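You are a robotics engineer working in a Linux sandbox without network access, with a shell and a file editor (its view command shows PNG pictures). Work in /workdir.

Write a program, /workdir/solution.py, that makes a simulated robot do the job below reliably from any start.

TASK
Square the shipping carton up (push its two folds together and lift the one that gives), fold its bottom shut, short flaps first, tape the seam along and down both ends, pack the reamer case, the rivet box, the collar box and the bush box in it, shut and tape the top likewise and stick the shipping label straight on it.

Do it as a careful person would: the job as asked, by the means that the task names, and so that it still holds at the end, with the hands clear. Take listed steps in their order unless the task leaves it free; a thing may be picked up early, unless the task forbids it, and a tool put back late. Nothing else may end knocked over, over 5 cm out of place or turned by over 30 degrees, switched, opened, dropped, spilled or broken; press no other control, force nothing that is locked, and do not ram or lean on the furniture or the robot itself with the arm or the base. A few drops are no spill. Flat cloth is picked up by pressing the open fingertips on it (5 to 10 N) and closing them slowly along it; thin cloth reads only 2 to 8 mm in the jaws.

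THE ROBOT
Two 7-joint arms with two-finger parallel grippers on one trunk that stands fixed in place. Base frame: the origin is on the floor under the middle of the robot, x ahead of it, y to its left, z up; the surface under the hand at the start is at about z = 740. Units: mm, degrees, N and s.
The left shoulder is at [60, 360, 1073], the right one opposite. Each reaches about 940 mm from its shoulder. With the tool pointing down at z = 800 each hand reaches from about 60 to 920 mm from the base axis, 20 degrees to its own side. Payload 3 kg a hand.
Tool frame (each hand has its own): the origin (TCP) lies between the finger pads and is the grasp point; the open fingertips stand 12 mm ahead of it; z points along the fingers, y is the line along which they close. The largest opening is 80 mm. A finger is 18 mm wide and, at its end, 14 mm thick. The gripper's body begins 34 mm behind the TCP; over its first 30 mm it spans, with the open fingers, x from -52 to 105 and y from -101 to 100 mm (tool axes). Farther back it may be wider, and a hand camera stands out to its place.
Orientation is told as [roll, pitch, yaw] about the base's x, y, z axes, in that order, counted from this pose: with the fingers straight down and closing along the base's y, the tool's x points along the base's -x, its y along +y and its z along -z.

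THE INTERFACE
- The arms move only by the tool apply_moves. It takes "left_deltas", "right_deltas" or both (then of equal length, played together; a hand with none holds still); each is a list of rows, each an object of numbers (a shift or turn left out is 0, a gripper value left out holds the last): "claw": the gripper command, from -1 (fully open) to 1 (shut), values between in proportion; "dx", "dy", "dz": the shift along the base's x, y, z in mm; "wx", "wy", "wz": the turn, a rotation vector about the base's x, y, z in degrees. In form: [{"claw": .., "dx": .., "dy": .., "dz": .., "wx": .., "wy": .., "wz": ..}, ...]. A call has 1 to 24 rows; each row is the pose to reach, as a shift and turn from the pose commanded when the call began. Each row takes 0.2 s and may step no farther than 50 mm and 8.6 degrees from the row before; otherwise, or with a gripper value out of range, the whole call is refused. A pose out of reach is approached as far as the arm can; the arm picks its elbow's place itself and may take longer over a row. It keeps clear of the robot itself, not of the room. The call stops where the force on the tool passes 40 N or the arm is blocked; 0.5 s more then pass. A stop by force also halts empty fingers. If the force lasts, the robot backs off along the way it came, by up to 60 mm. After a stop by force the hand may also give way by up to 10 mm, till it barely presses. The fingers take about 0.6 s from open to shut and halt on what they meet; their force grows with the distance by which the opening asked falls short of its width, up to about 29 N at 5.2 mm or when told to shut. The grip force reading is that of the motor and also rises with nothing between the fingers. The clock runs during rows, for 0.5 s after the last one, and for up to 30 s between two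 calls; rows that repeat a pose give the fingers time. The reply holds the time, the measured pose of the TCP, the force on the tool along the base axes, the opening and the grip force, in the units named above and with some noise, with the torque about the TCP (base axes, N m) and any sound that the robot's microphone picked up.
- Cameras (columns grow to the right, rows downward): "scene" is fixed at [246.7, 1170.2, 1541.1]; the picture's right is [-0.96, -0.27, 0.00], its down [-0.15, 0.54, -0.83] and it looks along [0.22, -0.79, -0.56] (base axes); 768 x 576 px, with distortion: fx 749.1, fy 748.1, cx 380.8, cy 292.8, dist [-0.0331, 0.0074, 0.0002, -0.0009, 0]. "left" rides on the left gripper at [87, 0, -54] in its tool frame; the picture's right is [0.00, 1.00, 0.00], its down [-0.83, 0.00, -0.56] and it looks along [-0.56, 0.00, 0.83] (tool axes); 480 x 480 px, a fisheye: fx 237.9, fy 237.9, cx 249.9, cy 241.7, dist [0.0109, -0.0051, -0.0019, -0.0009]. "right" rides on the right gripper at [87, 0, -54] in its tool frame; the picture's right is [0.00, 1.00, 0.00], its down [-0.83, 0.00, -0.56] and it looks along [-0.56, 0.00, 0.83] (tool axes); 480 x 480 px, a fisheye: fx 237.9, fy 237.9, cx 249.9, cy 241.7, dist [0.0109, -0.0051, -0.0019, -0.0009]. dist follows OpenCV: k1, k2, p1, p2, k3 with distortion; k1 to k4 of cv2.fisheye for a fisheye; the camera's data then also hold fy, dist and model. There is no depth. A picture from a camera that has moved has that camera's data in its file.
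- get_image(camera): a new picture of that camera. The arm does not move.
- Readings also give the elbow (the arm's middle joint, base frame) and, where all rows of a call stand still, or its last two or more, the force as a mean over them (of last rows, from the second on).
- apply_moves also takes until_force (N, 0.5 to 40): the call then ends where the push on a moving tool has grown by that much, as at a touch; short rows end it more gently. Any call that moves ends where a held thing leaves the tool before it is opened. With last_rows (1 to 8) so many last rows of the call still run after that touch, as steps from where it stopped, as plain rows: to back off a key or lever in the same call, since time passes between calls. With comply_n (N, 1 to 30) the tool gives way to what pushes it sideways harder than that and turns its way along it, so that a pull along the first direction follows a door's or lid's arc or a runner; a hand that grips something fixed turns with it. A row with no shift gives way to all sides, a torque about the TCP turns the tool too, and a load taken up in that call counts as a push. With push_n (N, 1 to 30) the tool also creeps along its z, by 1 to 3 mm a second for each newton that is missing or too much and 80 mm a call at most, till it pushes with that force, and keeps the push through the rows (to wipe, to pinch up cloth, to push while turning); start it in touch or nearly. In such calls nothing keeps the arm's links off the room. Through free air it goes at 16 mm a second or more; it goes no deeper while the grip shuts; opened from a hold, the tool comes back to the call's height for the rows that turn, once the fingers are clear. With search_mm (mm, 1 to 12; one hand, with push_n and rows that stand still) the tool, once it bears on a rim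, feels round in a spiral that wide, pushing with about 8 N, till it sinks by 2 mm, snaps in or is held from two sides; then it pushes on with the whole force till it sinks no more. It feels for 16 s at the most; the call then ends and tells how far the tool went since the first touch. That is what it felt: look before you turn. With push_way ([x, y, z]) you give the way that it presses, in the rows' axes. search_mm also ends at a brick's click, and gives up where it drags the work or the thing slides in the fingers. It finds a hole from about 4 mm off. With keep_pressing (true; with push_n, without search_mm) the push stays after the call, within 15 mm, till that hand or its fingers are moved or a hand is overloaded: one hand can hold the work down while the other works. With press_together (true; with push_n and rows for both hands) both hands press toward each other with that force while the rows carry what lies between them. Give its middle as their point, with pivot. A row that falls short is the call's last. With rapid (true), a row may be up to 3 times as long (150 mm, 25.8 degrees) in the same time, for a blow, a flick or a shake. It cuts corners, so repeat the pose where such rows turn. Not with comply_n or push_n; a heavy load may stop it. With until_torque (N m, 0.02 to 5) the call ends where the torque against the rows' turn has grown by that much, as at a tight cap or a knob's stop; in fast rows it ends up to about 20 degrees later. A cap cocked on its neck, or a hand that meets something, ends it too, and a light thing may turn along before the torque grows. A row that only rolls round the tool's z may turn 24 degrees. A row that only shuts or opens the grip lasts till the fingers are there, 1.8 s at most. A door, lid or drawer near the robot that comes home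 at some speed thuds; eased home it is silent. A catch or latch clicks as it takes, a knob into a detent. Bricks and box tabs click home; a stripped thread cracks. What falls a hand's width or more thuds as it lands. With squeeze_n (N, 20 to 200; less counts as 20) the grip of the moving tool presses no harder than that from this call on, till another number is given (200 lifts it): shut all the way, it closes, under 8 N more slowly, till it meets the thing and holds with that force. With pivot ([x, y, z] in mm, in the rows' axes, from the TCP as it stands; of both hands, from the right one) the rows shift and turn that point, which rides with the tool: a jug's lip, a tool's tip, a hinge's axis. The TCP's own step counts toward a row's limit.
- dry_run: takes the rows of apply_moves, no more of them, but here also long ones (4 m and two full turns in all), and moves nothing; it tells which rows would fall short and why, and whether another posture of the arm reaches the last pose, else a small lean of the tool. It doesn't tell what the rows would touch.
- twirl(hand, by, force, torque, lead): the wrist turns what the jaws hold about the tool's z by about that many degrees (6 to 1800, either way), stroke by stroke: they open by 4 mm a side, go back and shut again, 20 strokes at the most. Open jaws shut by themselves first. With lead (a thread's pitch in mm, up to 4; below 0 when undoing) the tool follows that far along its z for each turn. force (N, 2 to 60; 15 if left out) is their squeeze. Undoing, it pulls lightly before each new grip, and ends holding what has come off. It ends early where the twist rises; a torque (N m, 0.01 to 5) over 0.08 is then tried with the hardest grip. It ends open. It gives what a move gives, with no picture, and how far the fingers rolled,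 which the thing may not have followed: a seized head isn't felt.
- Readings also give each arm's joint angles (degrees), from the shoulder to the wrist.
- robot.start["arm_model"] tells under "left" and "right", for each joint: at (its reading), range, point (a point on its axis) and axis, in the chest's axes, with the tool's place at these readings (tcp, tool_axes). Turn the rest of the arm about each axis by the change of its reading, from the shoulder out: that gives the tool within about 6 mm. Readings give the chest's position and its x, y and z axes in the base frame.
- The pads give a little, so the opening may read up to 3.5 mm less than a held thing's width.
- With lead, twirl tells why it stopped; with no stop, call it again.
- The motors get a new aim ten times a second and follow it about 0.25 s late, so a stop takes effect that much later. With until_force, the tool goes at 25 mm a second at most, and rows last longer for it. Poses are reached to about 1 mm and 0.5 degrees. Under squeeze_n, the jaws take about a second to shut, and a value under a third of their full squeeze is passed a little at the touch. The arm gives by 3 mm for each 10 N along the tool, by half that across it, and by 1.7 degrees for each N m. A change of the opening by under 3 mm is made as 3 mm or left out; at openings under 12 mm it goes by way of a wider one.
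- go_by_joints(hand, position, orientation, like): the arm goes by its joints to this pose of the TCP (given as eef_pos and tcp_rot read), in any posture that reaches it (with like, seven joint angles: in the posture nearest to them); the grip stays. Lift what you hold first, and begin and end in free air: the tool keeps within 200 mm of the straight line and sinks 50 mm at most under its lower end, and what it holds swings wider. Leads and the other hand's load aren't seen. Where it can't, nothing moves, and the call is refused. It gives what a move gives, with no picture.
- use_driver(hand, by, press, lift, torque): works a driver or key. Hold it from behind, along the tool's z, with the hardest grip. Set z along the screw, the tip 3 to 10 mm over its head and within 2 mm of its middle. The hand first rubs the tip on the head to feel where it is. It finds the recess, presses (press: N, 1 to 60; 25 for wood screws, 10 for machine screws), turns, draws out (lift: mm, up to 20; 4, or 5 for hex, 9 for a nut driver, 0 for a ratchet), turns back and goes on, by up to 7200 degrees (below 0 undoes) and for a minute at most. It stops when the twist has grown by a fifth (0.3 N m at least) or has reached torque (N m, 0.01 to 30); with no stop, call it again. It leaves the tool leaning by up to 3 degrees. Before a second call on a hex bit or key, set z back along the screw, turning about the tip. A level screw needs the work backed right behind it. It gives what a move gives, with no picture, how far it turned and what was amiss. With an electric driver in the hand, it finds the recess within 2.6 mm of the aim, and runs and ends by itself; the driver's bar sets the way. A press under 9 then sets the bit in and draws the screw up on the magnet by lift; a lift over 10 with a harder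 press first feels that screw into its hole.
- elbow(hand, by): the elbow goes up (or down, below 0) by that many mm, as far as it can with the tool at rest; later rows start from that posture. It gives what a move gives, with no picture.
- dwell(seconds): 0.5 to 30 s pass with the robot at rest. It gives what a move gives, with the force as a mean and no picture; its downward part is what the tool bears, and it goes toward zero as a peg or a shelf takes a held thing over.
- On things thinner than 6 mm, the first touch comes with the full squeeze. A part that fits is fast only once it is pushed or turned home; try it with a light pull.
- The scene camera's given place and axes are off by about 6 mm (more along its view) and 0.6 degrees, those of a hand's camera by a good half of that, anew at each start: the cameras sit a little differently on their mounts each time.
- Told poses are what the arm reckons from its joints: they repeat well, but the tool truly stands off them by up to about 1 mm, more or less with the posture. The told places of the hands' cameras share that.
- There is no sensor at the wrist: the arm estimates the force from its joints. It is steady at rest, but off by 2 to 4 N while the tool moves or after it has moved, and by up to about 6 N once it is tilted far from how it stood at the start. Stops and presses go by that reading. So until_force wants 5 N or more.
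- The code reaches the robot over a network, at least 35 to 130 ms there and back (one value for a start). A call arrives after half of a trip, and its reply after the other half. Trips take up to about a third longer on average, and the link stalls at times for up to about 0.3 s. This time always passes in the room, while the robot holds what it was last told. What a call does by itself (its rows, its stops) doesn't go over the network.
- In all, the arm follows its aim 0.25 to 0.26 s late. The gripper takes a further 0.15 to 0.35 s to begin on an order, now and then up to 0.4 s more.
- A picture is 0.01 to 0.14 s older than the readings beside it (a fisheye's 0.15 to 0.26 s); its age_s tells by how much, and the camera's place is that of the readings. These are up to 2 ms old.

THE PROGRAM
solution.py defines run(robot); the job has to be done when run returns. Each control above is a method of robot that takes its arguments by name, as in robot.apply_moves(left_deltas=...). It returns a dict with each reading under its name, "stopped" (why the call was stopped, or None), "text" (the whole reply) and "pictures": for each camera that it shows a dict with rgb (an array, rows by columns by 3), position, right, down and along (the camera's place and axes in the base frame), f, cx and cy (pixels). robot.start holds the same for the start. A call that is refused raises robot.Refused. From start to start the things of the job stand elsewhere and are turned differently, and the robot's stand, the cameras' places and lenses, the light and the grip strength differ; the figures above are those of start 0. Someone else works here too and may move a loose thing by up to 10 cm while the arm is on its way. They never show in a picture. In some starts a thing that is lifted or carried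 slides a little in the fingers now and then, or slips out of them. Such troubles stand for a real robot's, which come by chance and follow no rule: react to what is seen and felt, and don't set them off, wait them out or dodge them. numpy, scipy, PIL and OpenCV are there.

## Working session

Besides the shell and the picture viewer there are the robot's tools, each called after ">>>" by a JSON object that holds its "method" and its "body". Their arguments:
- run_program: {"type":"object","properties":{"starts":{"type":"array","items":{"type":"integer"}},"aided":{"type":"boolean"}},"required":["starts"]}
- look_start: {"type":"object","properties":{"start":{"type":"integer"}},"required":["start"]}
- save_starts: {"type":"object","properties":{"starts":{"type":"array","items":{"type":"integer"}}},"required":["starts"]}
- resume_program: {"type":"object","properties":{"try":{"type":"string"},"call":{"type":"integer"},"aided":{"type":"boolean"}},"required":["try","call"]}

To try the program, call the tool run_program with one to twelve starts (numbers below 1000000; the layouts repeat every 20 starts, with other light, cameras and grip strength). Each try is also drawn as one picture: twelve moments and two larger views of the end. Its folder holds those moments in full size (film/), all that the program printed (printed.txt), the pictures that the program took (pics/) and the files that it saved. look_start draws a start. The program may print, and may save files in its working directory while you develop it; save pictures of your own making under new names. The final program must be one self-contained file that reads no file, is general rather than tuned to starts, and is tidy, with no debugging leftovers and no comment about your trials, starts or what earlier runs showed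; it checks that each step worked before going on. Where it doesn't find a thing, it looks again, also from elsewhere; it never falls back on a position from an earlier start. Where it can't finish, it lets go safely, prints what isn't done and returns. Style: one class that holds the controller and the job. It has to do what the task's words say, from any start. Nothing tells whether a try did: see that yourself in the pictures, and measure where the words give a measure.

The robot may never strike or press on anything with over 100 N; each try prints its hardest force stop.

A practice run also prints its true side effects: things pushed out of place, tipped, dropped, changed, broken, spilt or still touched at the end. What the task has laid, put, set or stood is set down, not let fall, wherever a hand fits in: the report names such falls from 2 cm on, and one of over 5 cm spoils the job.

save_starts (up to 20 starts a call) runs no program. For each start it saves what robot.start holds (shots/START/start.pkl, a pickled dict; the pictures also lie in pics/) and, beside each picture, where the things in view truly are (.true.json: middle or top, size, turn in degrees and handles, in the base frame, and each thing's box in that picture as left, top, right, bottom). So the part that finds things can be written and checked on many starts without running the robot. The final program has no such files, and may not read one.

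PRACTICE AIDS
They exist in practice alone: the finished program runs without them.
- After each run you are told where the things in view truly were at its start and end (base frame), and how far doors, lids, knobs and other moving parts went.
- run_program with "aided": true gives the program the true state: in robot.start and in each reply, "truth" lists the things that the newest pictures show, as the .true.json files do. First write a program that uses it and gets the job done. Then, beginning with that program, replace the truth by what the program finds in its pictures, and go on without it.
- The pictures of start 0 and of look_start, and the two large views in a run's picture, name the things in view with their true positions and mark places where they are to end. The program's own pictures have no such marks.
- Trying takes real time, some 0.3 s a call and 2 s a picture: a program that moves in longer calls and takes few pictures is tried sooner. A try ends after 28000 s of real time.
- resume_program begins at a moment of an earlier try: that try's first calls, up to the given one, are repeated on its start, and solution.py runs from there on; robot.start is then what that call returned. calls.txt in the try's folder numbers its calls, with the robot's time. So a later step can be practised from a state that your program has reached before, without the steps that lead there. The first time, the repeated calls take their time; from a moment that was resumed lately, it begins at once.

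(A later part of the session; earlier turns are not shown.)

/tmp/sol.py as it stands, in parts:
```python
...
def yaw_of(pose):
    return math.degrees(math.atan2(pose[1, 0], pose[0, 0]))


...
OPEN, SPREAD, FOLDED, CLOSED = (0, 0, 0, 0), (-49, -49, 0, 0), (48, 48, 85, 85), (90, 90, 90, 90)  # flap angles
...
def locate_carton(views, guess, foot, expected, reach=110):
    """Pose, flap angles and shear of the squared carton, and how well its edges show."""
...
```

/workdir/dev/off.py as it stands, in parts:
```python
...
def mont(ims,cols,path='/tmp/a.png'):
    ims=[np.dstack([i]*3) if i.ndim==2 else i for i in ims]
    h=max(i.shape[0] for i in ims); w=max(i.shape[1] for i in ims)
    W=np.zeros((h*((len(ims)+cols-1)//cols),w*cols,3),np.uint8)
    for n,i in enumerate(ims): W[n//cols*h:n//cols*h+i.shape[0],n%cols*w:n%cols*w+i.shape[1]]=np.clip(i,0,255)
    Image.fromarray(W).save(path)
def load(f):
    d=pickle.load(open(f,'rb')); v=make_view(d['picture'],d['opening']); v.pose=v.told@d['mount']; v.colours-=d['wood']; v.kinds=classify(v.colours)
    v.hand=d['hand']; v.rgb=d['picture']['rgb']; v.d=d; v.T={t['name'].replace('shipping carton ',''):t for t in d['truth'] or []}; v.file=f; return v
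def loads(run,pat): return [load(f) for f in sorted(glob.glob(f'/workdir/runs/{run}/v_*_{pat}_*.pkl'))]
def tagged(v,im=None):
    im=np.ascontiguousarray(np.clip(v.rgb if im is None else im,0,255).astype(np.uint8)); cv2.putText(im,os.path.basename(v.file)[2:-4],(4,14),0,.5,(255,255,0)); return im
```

```bash
cd /workdir; ./sm 089 "MISHAP|NOT FOUND|Traceback|Error|LABELEND|out of reach" 200 170; awk '/STEP stick_label/,0' runs/089_start210/log.txt | sed 's/M\[[^]]*\]//g; s/Q\[[^]]*\]//g; s/  */ /g; s/\[ /[/g' | cut -c1-170; grep "CARTON" runs/089_start210/log.txt | cut -c1-120
```

```text
== 089_start200  t=897 Trouble: stopped in row 7 (left hand): the held thing left the tool|The carton is packed, taped and labelled.|
#16 t=35.0 raise_elbow L [728 251 860] [0 0 -92] F[0 0 1] o66 left hand out of reach, approached as far as the arm can: row 1
#29 t=58.4 raise_elbow L [760 35 848] [0 0 4] F[3 0 2] o56 left hand out of reach, approached as far as the arm can: row 1
#100 t=222.7 fold_short_flaps L [345 127 1063] [0 -30 -82] F[0 -2 0] o80 R [704 177 1062] [0 -30 98] F[1 0 0] o80 right hand out of reach, approached as far as the arm ca
#205 t=454.1 raise_elbow L [642 413 867] [0 0 41] F[0 0 2] o76 left hand out of reach, approached as far as the arm can: row 1
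MISHAP stopped in row 7 (left hand): the held thing left the tool 
#253 t=554.6 raise_elbow L [596 571 868] [0 0 -88] F[1 -1 1] o80 left hand out of reach, approached as far as the arm can: row 1
#268 t=585.2 raise_elbow L [744 568 857] [0 0 -1] F[2 -2 0] o56 left hand out of reach, approached as far as the arm can: row 1
 LABELEND [-0.5 3.1 0. ] -2.7 0.62
 LABELEND [2.4 -1.4 0. ] 0.3 0.61
== 089_start210  t=855 Trouble: stopped in row 3 (left hand): the held thing left the tool|The carton is packed, taped and labelled.|
MISHAP stopped in row 3 (left hand): the held thing left the tool 
#50 t=86.5 raise_elbow L [566 239 860] [0 0 -115] F[0 0 1] o66 left hand out of reach, approached as far as the arm can: row 1
#253 t=536.1 raise_elbow L [553 459 857] [0 0 -27] F[1 0 0] o56 left hand out of reach, approached as far as the arm can: row 1
#273 t=575.4 raise_elbow L [702 498 869] [0 0 0] F[-1 1 0] o71 left hand out of reach, approached as far as the arm can: row 1
 LABELEND [0.3 0.8 0. ] -1.7 0.61
 LABELEND [-0.5 0.3 0. ] 0.0 0.58
== 089_start211  t=1111 Trouble: stopped in row 15 (right hand): the held thing left the tool|Trouble: stopped in row 3 (left hand): the held thing left the tool|Trouble: the tape gun has slid in the fingers|The carton is pa
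#15 t=33.3 raise_elbow L [615 284 848] [0 0 -1] F[1 -1 -1] o56 left hand out of reach, approached as far as the arm can: row 1
#28 t=55.2 raise_elbow L [644 153 858] [0 0 -20] F[0 -1 -1] o61 left hand out of reach, approached as far as the arm can: row 1
MISHAP stopped in row 15 (right hand): the held thing left the tool 
#266 t=563.6 raise_elbow L [740 432 867] [0 0 -90] F[0 0 0] o76 left hand out of reach, approached as far as the arm can: row 1
MISHAP stopped in row 3 (left hand): the held thing left the tool 
#299 t=623.2 raise_elbow L [738 447 867] [0 0 -78] F[0 0 0] o76 left hand out of reach, approached as far as the arm can: row 1
#314 t=658.5 raise_elbow L [718 246 869] [0 0 -11] F[1 0 0] o80 left hand out of reach, approached as far as the arm can: row 1
#329 t=691.3 raise_elbow L [603 418 857] [0 0 0] F[0 0 -1] o57 left hand out of reach, approached as far as the arm can: row 1
MISHAP the tape gun has slid in the fingers 
#398 t=834.6 raise_elbow R [704 -1 985] [87 84 -5] F[-3 1 0] o22g40 right hand out of reach, approached as far as the arm can: row 1
 LABELEND [-1. 0.7 0. ] -0.6 0.5
== 089_start212  t=942 Trouble: stopped in row 3 (left hand): the held thing left the tool|Trouble: stopped in row 3 (left hand): the held thing left the tool|Trouble: the fingers did not close on the rivet box|The carton i
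MISHAP stopped in row 3 (left hand): the held thing left the tool 
#55 t=88.8 raise_elbow L [674 75 860] [0 0 -38] F[0 4 1] o66 left hand out of reach, approached as far as the arm can: row 1
MISHAP stopped in row 3 (left hand): the held thing left the tool 
#78 t=120.0 raise_elbow L [676 78 860] [0 0 -39] F[0 1 0] o66 left hand out of reach, approached as far as the arm can: row 1
#275 t=548.7 raise_elbow L [727 372 869] [0 0 -90] F[0 2 1] o80 left hand out of reach, approached as far as the arm can: row 1
#312 t=625.1 raise_elbow L [613 356 869] [0 0 0] F[0 2 0] o71 left hand out of reach, approached as far as the arm can: row 1
MISHAP the fingers did not close on the rivet box 
 LABELEND [0.3 0.5 0. ] -0.9 0.63
== 089_start213  t=866 The carton is packed, taped and labelled.|
#39 t=75.5 raise_elbow L [538 207 848] [0 0 18] F[-1 0 -3] o56 left hand out of reach, approached as far as the arm can: row 1
#245 t=526.0 raise_elbow L [562 466 869] [0 0 -90] F[0 2 -1] o80 left hand out of reach, approached as far as the arm can: row 1
#260 t=556.8 raise_elbow L [712 464 857] [0 0 1] F[-2 -1 -2] o55 left hand out of reach, approached as far as the arm can: row 1
#275 t=586.6 raise_elbow L [602 363 869] [0 0 -1] F[0 0 -1] o71 left hand out of reach, approached as far as the arm can: row 1
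 LABELEND [-3.3 0.5 0. ] -1.6 0.61
 LABELEND [0.5 -0.5 0. ] 0.6 0.61
== 089_start214  t=891 The carton is packed, taped and labelled.|
#51 t=97.5 raise_elbow L [579 224 861] [5 0 -102] F[0 -3 1] o71 left hand out of reach, approached as far as the arm can: row 1
#248 t=544.3 raise_elbow L [678 427 870] [0 0 -90] F[-1 -2 1] o80 left hand out of reach, approached as far as the arm can: row 1
 LABELEND [6.8 6.4 0. ] -1.0 0.49
 LABELEND [1.5 -1.5 0. ] -0.1 0.48
== 089_start215  t=871 The carton is packed, taped and labelled.|
#27 t=58.0 raise_elbow L [606 31 848] [0 0 -28] F[0 -1 -1] o56 left hand out of reach, approached as far as the arm can: row 1
#40 t=80.9 raise_elbow L [554 151 858] [0 0 4] F[0 -1 -1] o61 left hand out of reach, approached as far as the arm can: row 1
#215 t=478.1 raise_elbow L [576 383 867] [0 0 -90] F[0 -1 -1] o76 left hand out of reach, approached as far as the arm can: row 1
#248 t=557.8 raise_elbow L [726 456 857] [0 0 0] F[0 -2 0] o56 left hand out of reach, approached as far as the arm can: row 1
#266 t=598.2 raise_elbow L [583 455 869] [0 0 0] F[0 -1 1] o71 left hand out of reach, approached as far as the arm can: row 1
 LABELEND [1.4 0.2 0. ] -0.6 0.65
== 089_start216  t=833 The carton is packed, taped and labelled.|
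#15 t=30.5 raise_elbow L [564 311 860] [0 0 -18] F[-1 0 -1] o71 left hand out of reach, approached as far as the arm can: row 1
#28 t=50.2 raise_elbow L [652 226 860] [0 0 -5] F[-2 0 0] o66 left hand out of reach, approached as far as the arm can: row 1
#41 t=71.9 raise_elbow L [722 -3 850] [10 0 -106] F[-1 0 -1] o56 left hand out of reach, approached as far as the arm can: row 1
#233 t=498.4 raise_elbow L [737 417 869] [0 0 -90] F[0 1 0] o80 left hand out of reach, approached as far as the arm can: row 1
#265 t=564.8 raise_elbow L [624 401 870] [0 0 0] F[-2 -1 0] o70 left hand out of reach, approached as far as the arm can: row 1
 LABELEND [-5.1 2. 0. ] -1.4 0.56
== 089_start217  t=871 Trouble: the fingers missed the collar box|The carton is packed, taped and labelled.|
#40 t=70.1 raise_elbow L [562 86 848] [0 0 -72] F[-1 0 2] o56 left hand out of reach, approached as far as the arm can: row 1
#245 t=512.3 raise_elbow L [595 369 869] [0 0 -89] F[-2 -1 1] o80 left hand out of reach, approached as far as the arm can: row 1
MISHAP the fingers missed the collar box 
#267 t=543.0 raise_elbow L [595 369 869] [0 0 -91] F[0 0 0] o80 left hand out of reach, approached as far as the arm can: row 1
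#284 t=574.8 raise_elbow L [745 367 857] [0 0 0] F[-2 -1 -1] o56 left hand out of reach, approached as far as the arm can: row 1
#299 t=604.2 raise_elbow L [659 276 869] [0 0 0] F[-1 -1 0] o71 left hand out of reach, approached as far as the arm can: row 1
 LABELEND [1. 2.3 0. ] -0.9 0.62
== 089_start219  t=823 The carton is packed, taped and labelled.|
#15 t=36.2 raise_elbow L [580 240 848] [0 0 -124] F[-3 1 2] o56 left hand out of reach, approached as far as the arm can: row 1
#224 t=516.5 raise_elbow L [629 462 857] [0 0 0] F[-2 1 1] o56 left hand out of reach, approached as far as the arm can: row 1
 LABELEND [0.2 1.5 0. ] -1.0 0.64
STEP stick_label #357
#358 t=759.9 stand_by L [479 396 1060] [0 0 -50] F[1 0 0] o80 R [480 -285 1059] [0 0 50] F[1 -3 0] o56 
#359 t=764.4 go_by_joints L [480 395 1060] [0 0 -50] F[1 0 0] o80 
#360 t=768.0 take_label R [702 -297 954] [0 0 -15] F[1 -3 2] o40 
 SEEN shipping label [731.6 -305.8 815. ] -15.2 fit [0.61] err [1.6 -0.8] -0.2 tilt 0
#362 t=770.8 go_by_joints R [673 -290 955] [-33 0 75] F[1 -2 1] o40 
#363 t=772.7 take_label R [672 -290 828] [-33 0 75] F[0 -3 2] o40 
#364 t=774.5 take_label R [695 -296 828] [-33 0 75] F[-2 -2 2] o40 
#365 t=776.2 take_label R [699 -297 841] [-33 0 75] F[-1 -3 1] o40 
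#366 t=778.2 take_label R [699 -297 841] [-33 0 75] F[-1 -3 1] o28 
#367 t=779.9 take_label R [699 -297 841] [-33 0 75] F[-1 -3 1] o20 
#368 t=781.7 take_label R [699 -297 841] [-33 0 75] F[-1 -3 1] o12 
#369 t=783.4 take_label R [698 -296 840] [-33 0 75] F[-4 -2 2] o0g28 
#370 t=788.2 take_label R [718 -302 955] [-33 0 75] F[0 -3 0] o0g28 
#372 t=791.6 lay_label R [531 92 962] [-55 0 90] F[-2 -1 1] o0g28 
#373 t=795.9 lay_label R [524 92 888] [-42 0 90] F[-1 -4 1] o0g28 
#374 t=799.5 lay_label R [524 92 866] [-40 0 90] F[2 -1 3] o0g28 
 LABELEND [0.3 0.8 0. ] -1.7 0.61
#376 t=802.9 lay_label R [530 92 962] [-55 0 90] F[0 -3 -1] o0g29 
#377 t=804.7 lay_label R [531 90 962] [-55 0 92] F[1 -2 1] o0g28 
#378 t=809.0 lay_label R [524 90 888] [-42 0 92] F[1 -1 0] o0g28 
#379 t=811.1 lay_label R [524 90 880] [-41 0 92] F[1 0 1] o0g28 stopped in row 8 (right hand): the force on the tool changed by as much as was asked; the commanded pose n
 LABELEND [-0.5 0.3 0. ] 0.0 0.58
#381 t=815.5 lay_label L [635 129 948] [0 -35 -135] F[1 2 1] o20 
#382 t=817.5 lay_label L [599 92 874] [0 -35 -135] F[2 2 2] o20 
#383 t=819.5 lay_label L [599 92 860] [0 -35 -135] F[1 2 3] o20 stopped in row 7 (left hand): the force on the tool changed by as much as was asked; the commanded pose no
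#384 t=820.7 lay_label L [599 92 860] [0 -35 -135] F[-2 3 11] o20 
#385 t=822.0 lay_label R [524 90 884] [-41 0 92] F[2 -1 0] o12 
#386 t=824.8 lay_label R [493 90 885] [-40 0 92] F[0 -1 0] o12 
#387 t=826.5 lay_label R [443 88 955] [-40 0 92] F[1 -1 2] o12 
#388 t=830.0 stand_by R [481 -284 1060] [0 0 50] F[1 -2 2] o12 
#389 t=834.6 go_by_joints R [480 -285 1060] [0 0 50] F[0 -2 1] o12 
STEP press_label #389
#390 t=836.0 press_label L [599 92 876] [0 -35 -135] F[0 2 1] o20 
#391 t=836.7 press_label L [599 92 876] [0 -35 -135] F[0 2 0] o20 
#392 t=838.8 press_label L [599 93 860] [0 -35 -135] F[0 1 2] o20 stopped in row 8 (left hand): the force on the tool changed by as much as was asked; the commanded pose 
#393 t=839.6 press_label L [599 92 874] [0 -35 -135] F[1 2 0] o20 
#394 t=840.3 press_label L [561 92 875] [0 -35 -135] F[3 2 0] o20 
#395 t=842.5 press_label L [561 92 860] [0 -35 -135] F[1 2 1] o20 stopped in row 8 (left hand): the force on the tool changed by as much as was asked; the commanded pose 
#396 t=843.4 press_label L [561 92 875] [0 -35 -135] F[1 2 -1] o20 
#397 t=844.1 press_label L [526 93 875] [0 -35 -135] F[1 2 0] o20 
#398 t=846.0 press_label L [525 92 860] [0 -35 -135] F[0 1 2] o20 stopped in row 7 (left hand): the force on the tool changed by as much as was asked; the commanded pose 
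#399 t=846.8 press_label L [525 92 874] [0 -35 -135] F[1 1 0] o20 
#400 t=850.3 press_label L [562 92 985] [0 0 -90] F[1 1 0] o80 
STEP stand_by #401
#402 t=854.6 stand_by L [480 395 1060] [0 0 0] F[1 0 0] o80 R [480 -285 1060] [0 0 0] F[0 -2 2] o12 
#403 t=855.5 go_by_joints R [480 -285 1060] [0 0 0] F[0 -2 2] o12 
#404 PIC scene Bt=89.7 Bw=91.3 LABEL [560.0, 92.0, 845.0] yaw -88.0 tilt 0 z [845.0, 846.0] carton [527.0, 132.0, 792.0] yaw 0.0 tilt 90 ftf=90.0 ltf=89.7 lw=88.7 rtf=89.
    CARTON [559.3  34.3] yaw -91.8 moved 5 flaps [ 0 -2  2 -2] shear 0 fit 0.41; err [ 1.3 -1.7] Bb=0 Bt=0 fbf=0 lbf=0 l
    CARTON [561.4  54. ] yaw -91.3 moved 2 flaps [2 4 4 4] shear -1 fit 0.46; err [ 0.4 -1. ] Bb=0 Bt=0 fbf=0 ftf=0 lbf=
    CARTON [567.4  52.4] yaw -0.3 moved 8 flaps [2 2 4 4] shear 1 fit 0.44; err [ 1.4 -1.1] Bb=-0 Bt=0 fbf=0 ftf=0 lbf=0
    CARTON [566.6  51.1] yaw -1.5 moved 1 flaps [-48 -50   2   2] shear 0 fit 0.42; err [ 0.6 -0.9] Bb=-49 Bt=1 fbf=-50 
    CARTON [569.1  53.7] yaw 0.4 moved 4 flaps [52 50 90 88] shear 2 fit 0.44; err [ 0.6 -0.8] Bb=50 fbf=51 ftf=2 lbf=88
    CARTON [570.8  54.9] yaw 0.6 moved 2 flaps [80 76 90 88] shear 4 fit 0.37; err [ 1.8 -0.6] Bb=90 Bt=0 fbf=90 ftf=2 l
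    CARTON [583.1  54.3] yaw -0.0 moved 3 flaps [80 82 84 86] shear 1 fit 0.37; err [ 3.1 -1.2] Bb=90 Bt=0 fbf=90 ftf=1 
    CARTON [560.4  53.7] yaw 0.2 moved 2 flaps [4 2 4 2] shear 0 fit 0.43; err [ 1.4 -0.8] Bt=0 ftf=1 lbf=90 ltf=0 lw=89
    CARTON [559.4  53.9] yaw -0.1 moved 1 flaps [-48 -50   0   2] shear 0 fit 0.46; err [ 0.4 -0.6] Bt=-49 ftf=-48 lbf=9
    CARTON [558.7  55.2] yaw 0.0 moved 1 flaps [-54 -54   0   0] shear 0 fit 0.45; [558.2  50.7] yaw -0.5 moved 3 flaps 
    CARTON [560.5  53.1] yaw 0.1 moved 1 flaps [-54 -62   0   0] shear 0 fit 0.42; [561.6  54.5] yaw 0.2 moved 2 flaps [
    CARTON [560.4  56.1] yaw 0.8 moved 0 flaps [52 50 88 88] shear 0 fit 0.44; err [0.4 0.1] Bt=50 fbf=90 ftf=51 lbf=90 
    CARTON [561.5  55.9] yaw 0.2 moved 1 flaps [80 76 90 88] shear -1 fit 0.37; err [ 1.  -0.1] Bt=90 ftf=90 ltf=90 lw=8
```

```bash
cd /workdir; for f in runs/08[3-9]*/log.txt; do grep -E "^STEP|CARTON" $f | awk -v f=$f '/^STEP/{s=$2" "$3} /CARTON/{n=split($0,a,"moved "); split(a[n],b," "); if (b[1]>18) print f,s,substr($0,1,110)}'; done; awk '/STEP tape/{c++} c==2' runs/089_start210/log.txt | sed 's/M\[[^]]*\]//g; s/  */ /g; s/\[ /[/g' | cut -c1-200 | grep -A22 "release_gun" | head -30; python3 - <<'E'
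import pickle,glob
for f in sorted(glob.glob('/workdir/runs/089_start210/v_3[5-9]*.pkl')+glob.glob('/workdir/runs/089_start210/v_4*.pkl')):
    d=pickle.load(open(f,'rb')); print(f.split('/')[-1],[(t['name'][-10:],t['centre']) for t in d['truth'] or [] if t['name'] in('shipping carton','shipping carton back wall','shipping carton left wall')])
E
```

```text
#350 t=744.7 release_gun R [464 -409 769] [0 -1 1] F[0 -2 -1] o22g28 Q[-9 19 1 153 -2 7 -6] 
#351 t=746.2 release_gun R [464 -409 768] [0 0 1] F[0 -2 1] o56 Q[-8 20 1 152 -3 8 -6] 
#352 t=747.6 release_gun R [464 -409 918] [0 0 1] F[0 -2 1] o56 Q[-9 -8 2 154 0 34 -9] 
#353 t=750.8 find_carton L [685 181 993] [0 -18 -135] F[0 2 1] o80 Q[-41 62 79 88 -43 83 -96] R [436 -68 993] [0 -18 45] F[1 -2 2] o56 Q[17 -13 22 151 15 24 -19] 
 CARTON [561.5 55.9] yaw 0.2 moved 1 flaps [80 76 90 88] shear -1 fit 0.37; err [1. -0.1] Bt=90 ftf=90 ltf=90 lw=89 rtf=90
 TAPE 1.0
STEP stow_gun #355
#356 t=755.5 hover_gun R [499 -408 958] [0 0 2] F[0 -2 1] o56 Q[-9 -8 3 146 0 42 -8] 
 SEEN red tape gun [410.1 -410.9 769. ] 1.8 fit ([0.71], True) err [-0.9 -0.9] 0.8 tilt 0
STEP stick_label #357
#358 t=759.9 stand_by L [479 396 1060] [0 0 -50] F[1 0 0] o80 Q[-117 46 120 140 -40 72 -22] R [480 -285 1059] [0 0 50] F[1 -3 0] o56 Q[3 -20 7 142 3 58 -42] 
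#359 t=764.4 go_by_joints L [480 395 1060] [0 0 -50] F[1 0 0] o80 Q[-2 -21 -3 143 -1 58 -54] 
#360 t=768.0 take_label R [702 -297 954] [0 0 -15] F[1 -3 2] o40 Q[1 24 6 104 -3 53 23] 
 SEEN shipping label [731.6 -305.8 815. ] -15.2 fit [0.61] err [1.6 -0.8] -0.2 tilt 0
#362 t=770.8 go_by_joints R [673 -290 955] [-33 0 75] F[1 -2 1] o40 Q[-54 28 62 125 -82 31 -6] 
#363 t=772.7 take_label R [672 -290 828] [-33 0 75] F[0 -3 2] o40 Q[-42 43 48 120 -106 33 11] 
#364 t=774.5 take_label R [695 -296 828] [-33 0 75] F[-2 -2 2] o40 Q[-41 45 47 116 -104 33 7] 
#365 t=776.2 take_label R [699 -297 841] [-33 0 75] F[-1 -3 1] o40 Q[-42 45 49 116 -102 34 5] 
#366 t=778.2 take_label R [699 -297 841] [-33 0 75] F[-1 -3 1] o28 Q[-42 45 49 116 -102 34 5] 
#367 t=779.9 take_label R [699 -297 841] [-33 0 75] F[-1 -3 1] o20 Q[-42 45 49 116 -102 34 5] 
#368 t=781.7 take_label R [699 -297 841] [-33 0 75] F[-1 -3 1] o12 Q[-42 45 49 116 -102 34 5] 
#369 t=783.4 take_label R [698 -296 840] [-33 0 75] F[-4 -2 2] o0g28 Q[-42 45 49 116 -102 34 5] 
#370 t=788.2 take_label R [718 -302 955] [-33 0 75] F[0 -3 0] o0g28 Q[-50 34 58 116 -82 34 -12] 
#372 t=791.6 lay_label R [531 92 962] [-55 0 90] F[-2 -1 1] o0g28 Q[-5 34 62 119 -107 62 30] 
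#373 t=795.9 lay_label R [524 92 888] [-42 0 90] F[-1 -4 1] o0g28 Q[-5 44 59 116 -103 58 26] 
v_354_find_carton_left.pkl [('ing carton', [559.0, 133.0, 792.0]), (' left wall', [454.0, 56.0, 792.0]), (' back wall', [562.0, -21.0, 792.0])]
v_355_find_carton_right.pkl [('ing carton', [559.0, 133.0, 792.0]), (' left wall', [454.0, 56.0, 792.0]), (' back wall', [562.0, -21.0, 792.0])]
v_357_hover_gun_right.pkl [('ing carton', [559.0, 133.0, 792.0]), (' back wall', [562.0, -21.0, 792.0]), (' left wall', [454.0, 56.0, 792.0])]
v_361_take_label_right.pkl [('ing carton', [559.0, 133.0, 792.0]), (' back wall', [562.0, -21.0, 792.0])]
v_371_take_label_right.pkl [('ing carton', [559.0, 133.0, 792.0]), (' back wall', [562.0, -21.0, 792.0])]
v_375_lay_label_right.pkl [('ing carton', [559.0, 133.0, 792.0]), (' left wall', [454.0, 56.0, 792.0]), (' back wall', [562.0, -21.0, 792.0])]
v_380_lay_label_right.pkl [('ing carton', [527.0, 132.0, 792.0]), (' back wall', [529.0, -21.0, 792.0])]
v_401_press_label_left.pkl [('ing carton', [527.0, 132.0, 792.0]), (' back wall', [529.0, -21.0, 792.0]), (' left wall', [421.0, 56.0, 792.0])]
```

```bash
cd /workdir/dev; cat off.py; cat > l9.py <<'E'
from off import *
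fs=sorted(glob.glob('/workdir/runs/08[569]*/v_*lay_label_right.pkl'))
for f in fs:
    d=pickle.load(open(f,'rb')); T={t['name']:t for t in d['truth'] or []}
    print(f.split('runs/')[1][:20],d['carton'][:2,3].round(),[T[n]['centre'][:2] for n in('shipping carton','shipping carton back wall') if n in T],d['tool'][2,3].round())
E
python3 l9.py
```

```text
import sys,glob,json,pickle,time,os,numpy as np
sys.path.insert(0,'/workdir/dev')
import lay
from PIL import Image
np.set_printoptions(precision=2,suppress=True,linewidth=200)
src=''.join(open(f).read() for f in sorted(glob.glob('/workdir/src/p[1-4]*.py')))
exec(compile(src,'sol','exec'))
def picture(path):
    c=json.load(open(path.replace('.png','.json'))); c['rgb']=np.array(Image.open(path).convert('RGB')); return c
def survey_views(k,mount=None):
    out=[]; wood={}
    for i,f in enumerate(lay.pics(k)):
        h='left' if 'left' in f else 'right'; p=picture(f)
        v=make_view(p,0 if i<2 else 80); v.hand=h; v.rgb=p['rgb']; out.append(v)
        if h not in wood: wood[h]=wood_colour(v)
        v.colours-=wood[h]; v.kinds=classify(v.colours)
        if mount: v.pose=v.told@mount[h]
    return out
def mont(ims,cols,path='/tmp/a.png'):
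    ims=[np.dstack([i]*3) if i.ndim==2 else i for i in ims]
    h=max(i.shape[0] for i in ims); w=max(i.shape[1] for i in ims)
    W=np.zeros((h*((len(ims)+cols-1)//cols),w*cols,3),np.uint8)
    for n,i in enumerate(ims): W[n//cols*h:n//cols*h+i.shape[0],n%cols*w:n%cols*w+i.shape[1]]=np.clip(i,0,255)
    Image.fromarray(W).save(path)
def load(f):
    d=pickle.load(open(f,'rb')); v=make_view(d['picture'],d['opening']); v.pose=v.told@d['mount']; v.colours-=d['wood']; v.kinds=classify(v.colours)
    v.hand=d['hand']; v.rgb=d['picture']['rgb']; v.d=d; v.T={t['name'].replace('shipping carton ',''):t for t in d['truth'] or []}; v.file=f; return v
def loads(run,pat): return [load(f) for f in sorted(glob.glob(f'/workdir/runs/{run}/v_*_{pat}_*.pkl'))]
def tagged(v,im=None):
    im=np.ascontiguousarray(np.clip(v.rgb if im is None else im,0,255).astype(np.uint8)); cv2.putText(im,os.path.basename(v.file)[2:-4],(4,14),0,.5,(255,255,0)); return im
085_start102/v_351_l [563.  14.] [[561.0, 91.0], [561.0, -63.0]] 866.0
085_start103/v_353_l [527.  54.] [[525.0, 128.0], [526.0, -26.0]] 867.0
085_start104/v_365_l [547.  46.] [[544.0, 124.0], [550.0, -30.0]] 866.0
085_start107/v_510_l [562.  -0.] [[560.0, 77.0], [562.0, -77.0]] 866.0
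085_start110/v_341_l [557.  66.] [[557.0, 142.0], [558.0, -12.0]] 868.0
085_start111/v_398_l [565.   4.] [[563.0, 79.0], [563.0, -74.0]] 866.0
085_start115/v_437_l [526.  51.] [[524.0, 125.0], [528.0, -29.0]] 867.0
085_start116/v_350_l [563.   6.] [[560.0, 81.0], [565.0, -73.0]] 868.0
085_start118/v_384_l [543.  33.] [[539.0, 109.0], [543.0, -44.0]] 871.0
085_start52/v_384_la [557.  -2.] [[557.0, 76.0], [558.0, -77.0]] 868.0
086_start100/v_340_l [558. 149.] [[560.0, 226.0], [560.0, 72.0]] 868.0
086_start101/v_360_l [493. 168.] [[480.0, 242.0], [505.0, 90.0]] 871.0
086_start101/v_365_l [493. 168.] [[477.0, 240.0], [503.0, 89.0]] 871.0
086_start105/v_350_l [560.  -1.] [[559.0, 77.0], [560.0, -77.0]] 868.0
086_start106/v_425_l [568.   1.] [[564.0, 79.0], [570.0, -75.0]] 867.0
086_start108/v_391_l [521. 114.] [[511.0, 190.0], [530.0, 38.0]] 867.0
086_start108/v_396_l [521. 114.] [[504.0, 189.0], [524.0, 36.0]] 867.0
086_start109/v_347_l [563.   2.] [[559.0, 80.0], [564.0, -74.0]] 867.0
086_start109/v_352_l [563.   2.] [[555.0, 79.0], [562.0, -74.0]] 870.0
086_start112/v_383_l [563.   1.] [[562.0, 77.0], [560.0, -76.0]] 867.0
086_start113/v_368_l [505.  56.] [[505.0, 133.0], [507.0, -21.0]] 867.0
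086_start114/v_394_l [480.  70.] [[479.0, 148.0], [483.0, -6.0]] 867.0
086_start117/v_364_l [475.  71.] [[475.0, 148.0], [478.0, -5.0]] 868.0
086_start119/v_360_l [527.  44.] [[526.0, 121.0], [526.0, -32.0]] 867.0
086_start121/v_349_l [482. 158.] [[472.0, 235.0], [498.0, 84.0]] 877.0
086_start121/v_354_l [482. 158.] [[472.0, 235.0], [498.0, 84.0]] 877.0
089_start200/v_384_l [526. 157.] [[514.0, 231.0], [538.0, 79.0]] 876.0
089_start200/v_389_l [526. 157.] [[513.0, 230.0], [537.0, 78.0]] 876.0
089_start210/v_375_l [561.  56.] [[559.0, 133.0], [562.0, -21.0]] 866.0
089_start210/v_380_l [561.  56.] [[527.0, 132.0], [529.0, -21.0]] 880.0
089_start211/v_510_l [558.   5.] [[560.0, 81.0], [558.0, -73.0]] 869.0
089_start212/v_443_l [567.   6.] [[564.0, 82.0], [566.0, -72.0]] 866.0
089_start213/v_376_l [513.  55.] [[511.0, 131.0], [513.0, -23.0]] 866.0
089_start213/v_381_l [513.  55.] [[507.0, 131.0], [509.0, -23.0]] 866.0
089_start214/v_378_l [475.  67.] [[473.0, 145.0], [476.0, -9.0]] 868.0
089_start214/v_383_l [475.  67.] [[467.0, 143.0], [471.0, -11.0]] 868.0
089_start215/v_369_l [524.  40.] [[523.0, 118.0], [524.0, -35.0]] 867.0
089_start216/v_365_l [559.   5.] [[558.0, 81.0], [562.0, -72.0]] 866.0
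089_start217/v_401_l [476.  75.] [[476.0, 150.0], [476.0, -4.0]] 868.0
089_start219/v_341_l [513.  49.] [[514.0, 124.0], [515.0, -30.0]] 868.0
```

```bash
cd /workdir/dev; cat > l9.py <<'E'
from off import *
fs=sorted(glob.glob('/workdir/runs/08[569]*/v_*lay_label_right.pkl')); ims=[]
for f in fs:
    v=load(f); a,b=(np.array(v.T[n]['centre'][:2]) for n in('shipping carton','back wall')); c=(a+b)/2; yaw=v.T['shipping carton']['yaw']
    t=time.time(); p,fl,sh,fit=locate_carton([v],v.d['carton'],-53,CLOSED,60)
    print(f.split('runs/')[1][:20],'stale',(v.d['carton'][:2,3]-c).round(1),round(yaw_of(v.d['carton'])-yaw,1),'seen',(p[:2,3]-c).round(1),round(yaw_of(p)-yaw,1),fl,sh,round(fit,2),round(time.time()-t,1))
    if '210' in f or '214' in f: ims.append(tagged(v))
mont(ims,2)
E
python3 l9.py
```

```text
085_start102/v_351_l stale [1.6 0.1] 0.6 seen [18.4 -1.3] -0.6 [92. 88. 84. 88.] 0.0 0.27 0.5
085_start103/v_353_l stale [1.9 2.7] 1.1 seen [11.7  4. ] -2.1 [92. 90. 82. 80.] 2.0 0.24 0.7
085_start104/v_365_l stale [-0.2 -1. ] 0.7 seen [11.6 -0.7] -2.9 [92. 90. 82. 88.] -5.0 0.21 0.7
085_start107/v_510_l stale [ 0.7 -0.1] 0.5 seen [19.9 -2.2] 0.7 [92. 88. 84. 88.] -3.0 0.24 0.6
085_start110/v_341_l stale [-0.2  0.6] 1.2 seen [ -3.  -20.7] 0.3 [76. 90. 68. 90.] -3.0 0.29 0.6
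085_start111/v_398_l stale [2.3 1. ] 0.4 seen [72.8  3.8] 1.1 [92. 90. 86. 78.] 0.0 0.16 0.6
085_start115/v_437_l stale [0.4 2.6] 0.6 seen [ 4.6 -1. ] 0.1 [90. 84. 78. 78.] -3.0 0.26 0.6
085_start116/v_350_l stale [0.  2.3] 0.3 seen [ 4.3 -2. ] -8.7 [92. 84. 80. 88.] 0.0 0.22 0.6
085_start118/v_384_l stale [1.6 0.5] 1.4 seen [ -0.  -20.1] 0.6 [74. 90. 66. 80.] 2.0 0.28 0.5
085_start52/v_384_la stale [-0.6 -1.2] 0.4 seen [ -1.2 -22.6] -0.6 [76. 90. 78. 72.] 0.0 0.24 0.7
086_start100/v_340_l stale [-1.7  0.2] 0.3 seen [3.1 1. ] -3.3 [92. 90. 82. 76.] 6.0 0.22 0.7
086_start101/v_360_l stale [0.3 1.6] 0.7 seen [ -0.7 -18.8] -0.2 [84. 92. 74. 84.] -5.0 0.3 0.7
086_start101/v_365_l stale [2.8 3.1] 0.7 seen [  1.  -18.5] -0.0 [72. 92. 68. 82.] 1.0 0.3 0.5
086_start105/v_350_l stale [ 0.4 -1.3] 0.4 seen [ -3.1 -23.3] -0.0 [76. 90. 78. 86.] 1.0 0.27 0.7
086_start106/v_425_l stale [ 0.6 -0.9] 0.5 seen [  0.  -25.7] -0.2 [92. 86. 66. 86.] -2.0 0.29 0.6
086_start108/v_391_l stale [0.6 0.3] 0.6 seen [-2.4 -2. ] -0.7 [90. 86. 78. 80.] 0.0 0.27 0.6
086_start108/v_396_l stale [7.1 1.8] 0.6 seen [  8.5 -19.7] 0.5 [76. 90. 76. 90.] -6.0 0.22 0.5
086_start109/v_347_l stale [ 1.5 -0.7] 0.5 seen [ -3.8 -27.3] -0.4 [90. 82. 76. 82.] 3.0 0.27 0.5
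086_start109/v_352_l stale [ 4.5 -0.2] 0.5 seen [-5.4 -2.6] -0.1 [92. 86. 82. 80.] -1.0 0.27 0.5
086_start112/v_383_l stale [2.4 0.6] 0.7 seen [5.6 2.1] -1.0 [80. 90. 78. 76.] 3.0 0.22 0.5
086_start113/v_368_l stale [-1.   0.2] 1.4 seen [ 0.2 -2.3] 0.7 [90. 84. 78. 76.] 1.0 0.28 0.6
086_start114/v_394_l stale [-1. -1.] -0.1 seen [ 7.  -0.6] -4.7 [92. 90. 82. 84.] 5.0 0.24 0.5
086_start117/v_364_l stale [-1.2 -0.6] 0.4 seen [12.7  2.5] -14.1 [92. 90. 72. 88.] 0.0 0.23 0.6
086_start119/v_360_l stale [ 1.2 -0.4] 0.0 seen [ 9.1 -0.7] -0.6 [92. 88. 70. 80.] -3.0 0.28 0.6
086_start121/v_349_l stale [-2.5 -1.9] 1.0 seen [ -3.  -22.5] -0.3 [90. 90. 88. 82.] 0.0 0.26 0.6
086_start121/v_354_l stale [-2.5 -1.9] 1.0 seen [-4.9 -2.5] -1.3 [92. 88. 84. 82.] 0.0 0.25 0.6
089_start200/v_384_l stale [-0.4  1.9] 0.0 seen [-0.4  4.5] -2.4 [92. 90. 78. 88.] 0.0 0.23 0.6
089_start200/v_389_l stale [0.6 2.9] 0.0 seen [27.6  1.9] -0.3 [92. 84. 84. 86.] -9.0 0.18 0.5
089_start210/v_375_l stale [ 1.  -0.1] 0.2 seen [2.5 1.1] -2.7 [92. 90. 78. 88.] -4.0 0.27 0.5
089_start210/v_380_l stale [33.5  0.4] 0.2 seen [67.6 -1.6] 1.2 [92. 86. 84. 84.] 2.0 0.15 0.6
089_start211/v_510_l stale [-0.9  0.8] 0.1 seen [73.6 -2.3] 2.5 [90. 86. 88. 84.] 0.0 0.17 0.6
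089_start212/v_443_l stale [2.  0.7] -0.2 seen [ 3.7 19.3] -0.2 [90. 86. 78. 80.] 7.0 0.27 0.5
089_start213/v_376_l stale [1.4 1.4] 1.3 seen [12.3  3.4] 10.9 [90. 92. 72. 86.] 8.0 0.26 0.5
089_start213/v_381_l stale [5.4 1.4] 0.3 seen [  2.1 -20.6] -0.4 [76. 90. 66. 84.] -4.0 0.23 0.5
089_start214/v_378_l stale [ 0.6 -0.9] 0.4 seen [ 20.3 -19.2] -0.4 [90. 88. 70. 90.] -3.0 0.3 0.6
089_start214/v_383_l stale [6.1 1.1] 0.4 seen [15.8 28. ] 0.8 [90. 88. 80. 88.] 3.0 0.16 0.6
089_start215/v_369_l stale [ 0.9 -1.7] 0.7 seen [  7.5 -28.6] 0.1 [90. 76. 70. 74.] -8.0 0.37 0.5
089_start216/v_365_l stale [-0.9  0.3] 0.8 seen [1.8 0.2] -0.7 [92. 88. 80. 80.] -1.0 0.28 0.5
089_start217/v_401_l stale [-0.2  1.5] -0.3 seen [4.4 1.5] -2.0 [92. 88. 80. 80.] 5.0 0.25 0.6
089_start219/v_341_l stale [-1.1  1.5] 0.9 seen [24.6  0.1] 1.3 [92. 88. 86. 90.] 1.0 0.21 0.6
```

View /tmp/a.png

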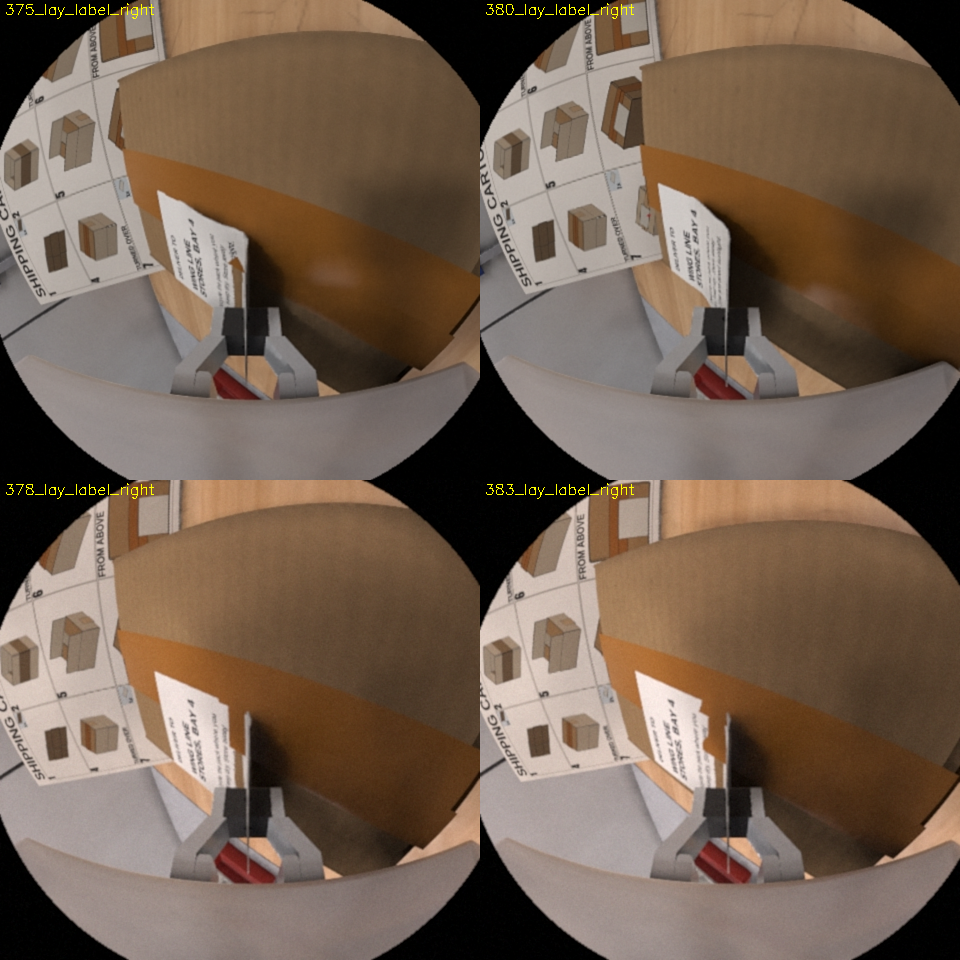

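```bash
cd /workdir/dev; cat > lf.py <<'E'
import pickle,glob,sys,numpy as np
for run in sys.argv[2:]:
  for d0 in sorted(glob.glob(f'/workdir/runs/{run}*')):
    last=None; out=[]
    for f in sorted(glob.glob(d0+'/v_*.pkl')):
        d=pickle.load(open(f,'rb'))
        for t in d['truth'] or []:
            if t['name']==sys.argv[1]:
                c=(*t['centre'],t['yaw'])
                if last is None or np.abs(np.subtract(c,last[0])).max()>1: out.append((last and last[1],f.split('/')[-1][2:-4],c))
                last=c,f.split('/')[-1][2:-4]
    if len(out)>1: print(d0.split('/')[-1],*out,sep='\n   ')
E
python3 lf.py leaflet 085 086 089; python3 lf.py "label feeder" 085 086 089
```

```text
085_start118
   (None, '002_look_over_left', (791.0, -69.0, 873.0, -89.0))
   ('062_hover_left', '315_find_carton_right', (795.0, -68.0, 873.0, -90.0))
086_start101
   (None, '002_look_over_left', (771.0, 102.0, 873.0, -97.0))
   ('356_take_label_right', '360_lay_label_right', (748.0, 225.0, 873.0, -107.0))
086_start117
   (None, '002_look_over_left', (739.0, -42.0, 873.0, -92.0))
   ('039_hover_left', '048_set_aside_left', (741.0, -42.0, 873.0, -93.0))
086_start121
   (None, '002_look_over_left', (771.0, 102.0, 873.0, -97.0))
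   ('345_take_label_right', '349_lay_label_right', (742.0, 210.0, 873.0, -108.0))
089_start217
   (None, '002_look_over_left', (739.0, -42.0, 873.0, -92.0))
   ('041_hover_left', '050_set_aside_left', (744.0, -42.0, 873.0, -94.0))
```

```bash
cd /workdir; ./lg 089_start217 150 | sed -n '/^#39 /,/^#51 /p'; ./lg 086_start121 150 | sed -n '/^#344 /,/^#350 /p'; ./lg 086_start121 | grep SURVEY;  ./lg 089_start217 | grep SURVEY; ./lg 085_start118 | grep SURVEY; cd dev; python3 - <<'E'
from off import *
V=loads('086_start121','take_label')[-1:]+loads('086_start121','lay_label')[:1]+loads('089_start217','hover')[2:3]+loads('089_start217','set_aside')[2:3]
mont([tagged(v) for v in V],2)
E
```

```text
#39 t=69.3 hover L [562 86 848] [0 0 -72] F[-1 0 2] o56 
#40 t=70.1 raise_elbow L [562 86 848] [0 0 -72] F[-1 0 2] o56 left hand out of reach, approached as far as the arm can: row 1
 SEEN reamer case [564. 87.8 764. ] -72.4 fit [0.89] err [-0. 3.8] -0.4 tilt 0
#42 t=72.5 pick L [564 88 796] [0 0 -72] F[0 1 0] o56 
#43 t=74.9 pick L [564 88 757] [0 0 -72] F[-2 0 1] o56 
#44 t=76.7 pick L [564 88 757] [0 0 -72] F[-3 0 1] o40g29 
#45 t=77.8 pick L [564 88 803] [0 0 -72] F[-1 -1 -2] o40g29 
#46 t=81.2 set_down L [742 365 773] [0 0 0] F[-1 0 -4] o40g29 
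#47 t=83.1 set_down L [742 364 757] [0 0 0] F[-2 -1 0] o40g29 stopped in row 6 (left hand): the force on the tool changed by as much as was asked; the
#48 t=84.7 set_down L [742 364 757] [0 0 0] F[-2 -1 1] o54 
#49 t=86.0 set_down L [742 364 848] [0 0 0] F[0 -3 0] o54 
 SEEN reamer case [744. 366.3 764. ] 0.0 fit [0.92] err [-2. 2.3] 0.0 tilt 0
#51 t=87.9 park R [420 -540 1100] [0 0 0] F[1 0 -1] o80 
#344 t=755.0 take_label R [739 -209 955] [-33 0 97] F[4 1 1] o0g21 
#346 t=758.9 lay_label R [446 189 962] [-55 0 99] F[4 -1 2] o0g21 
#347 t=763.2 lay_label R [440 188 888] [-42 0 99] F[3 0 1] o0g21 
#348 t=765.8 lay_label R [440 188 877] [-41 0 99] F[2 0 3] o0g21 stopped in row 10 (right hand): the force on the tool changed by as much as was asked
 LABELEND [2.3 -17.2 0. ] -10.2 0.48
#350 t=769.1 lay_label R [447 189 962] [-55 0 99] F[3 0 1] o0g22 
 SURVEY spot [485. 159.] slant 9 edges 208.0 612.0 leaflet [676.6 112. ]
 SURVEY spot [475. 69.3] slant 0 edges 212.0 416.0 leaflet [644.8 -37.6]
 SURVEY spot [535. 27.6] slant 0 edges 212.0 464.0 leaflet [701. -70.4]
```

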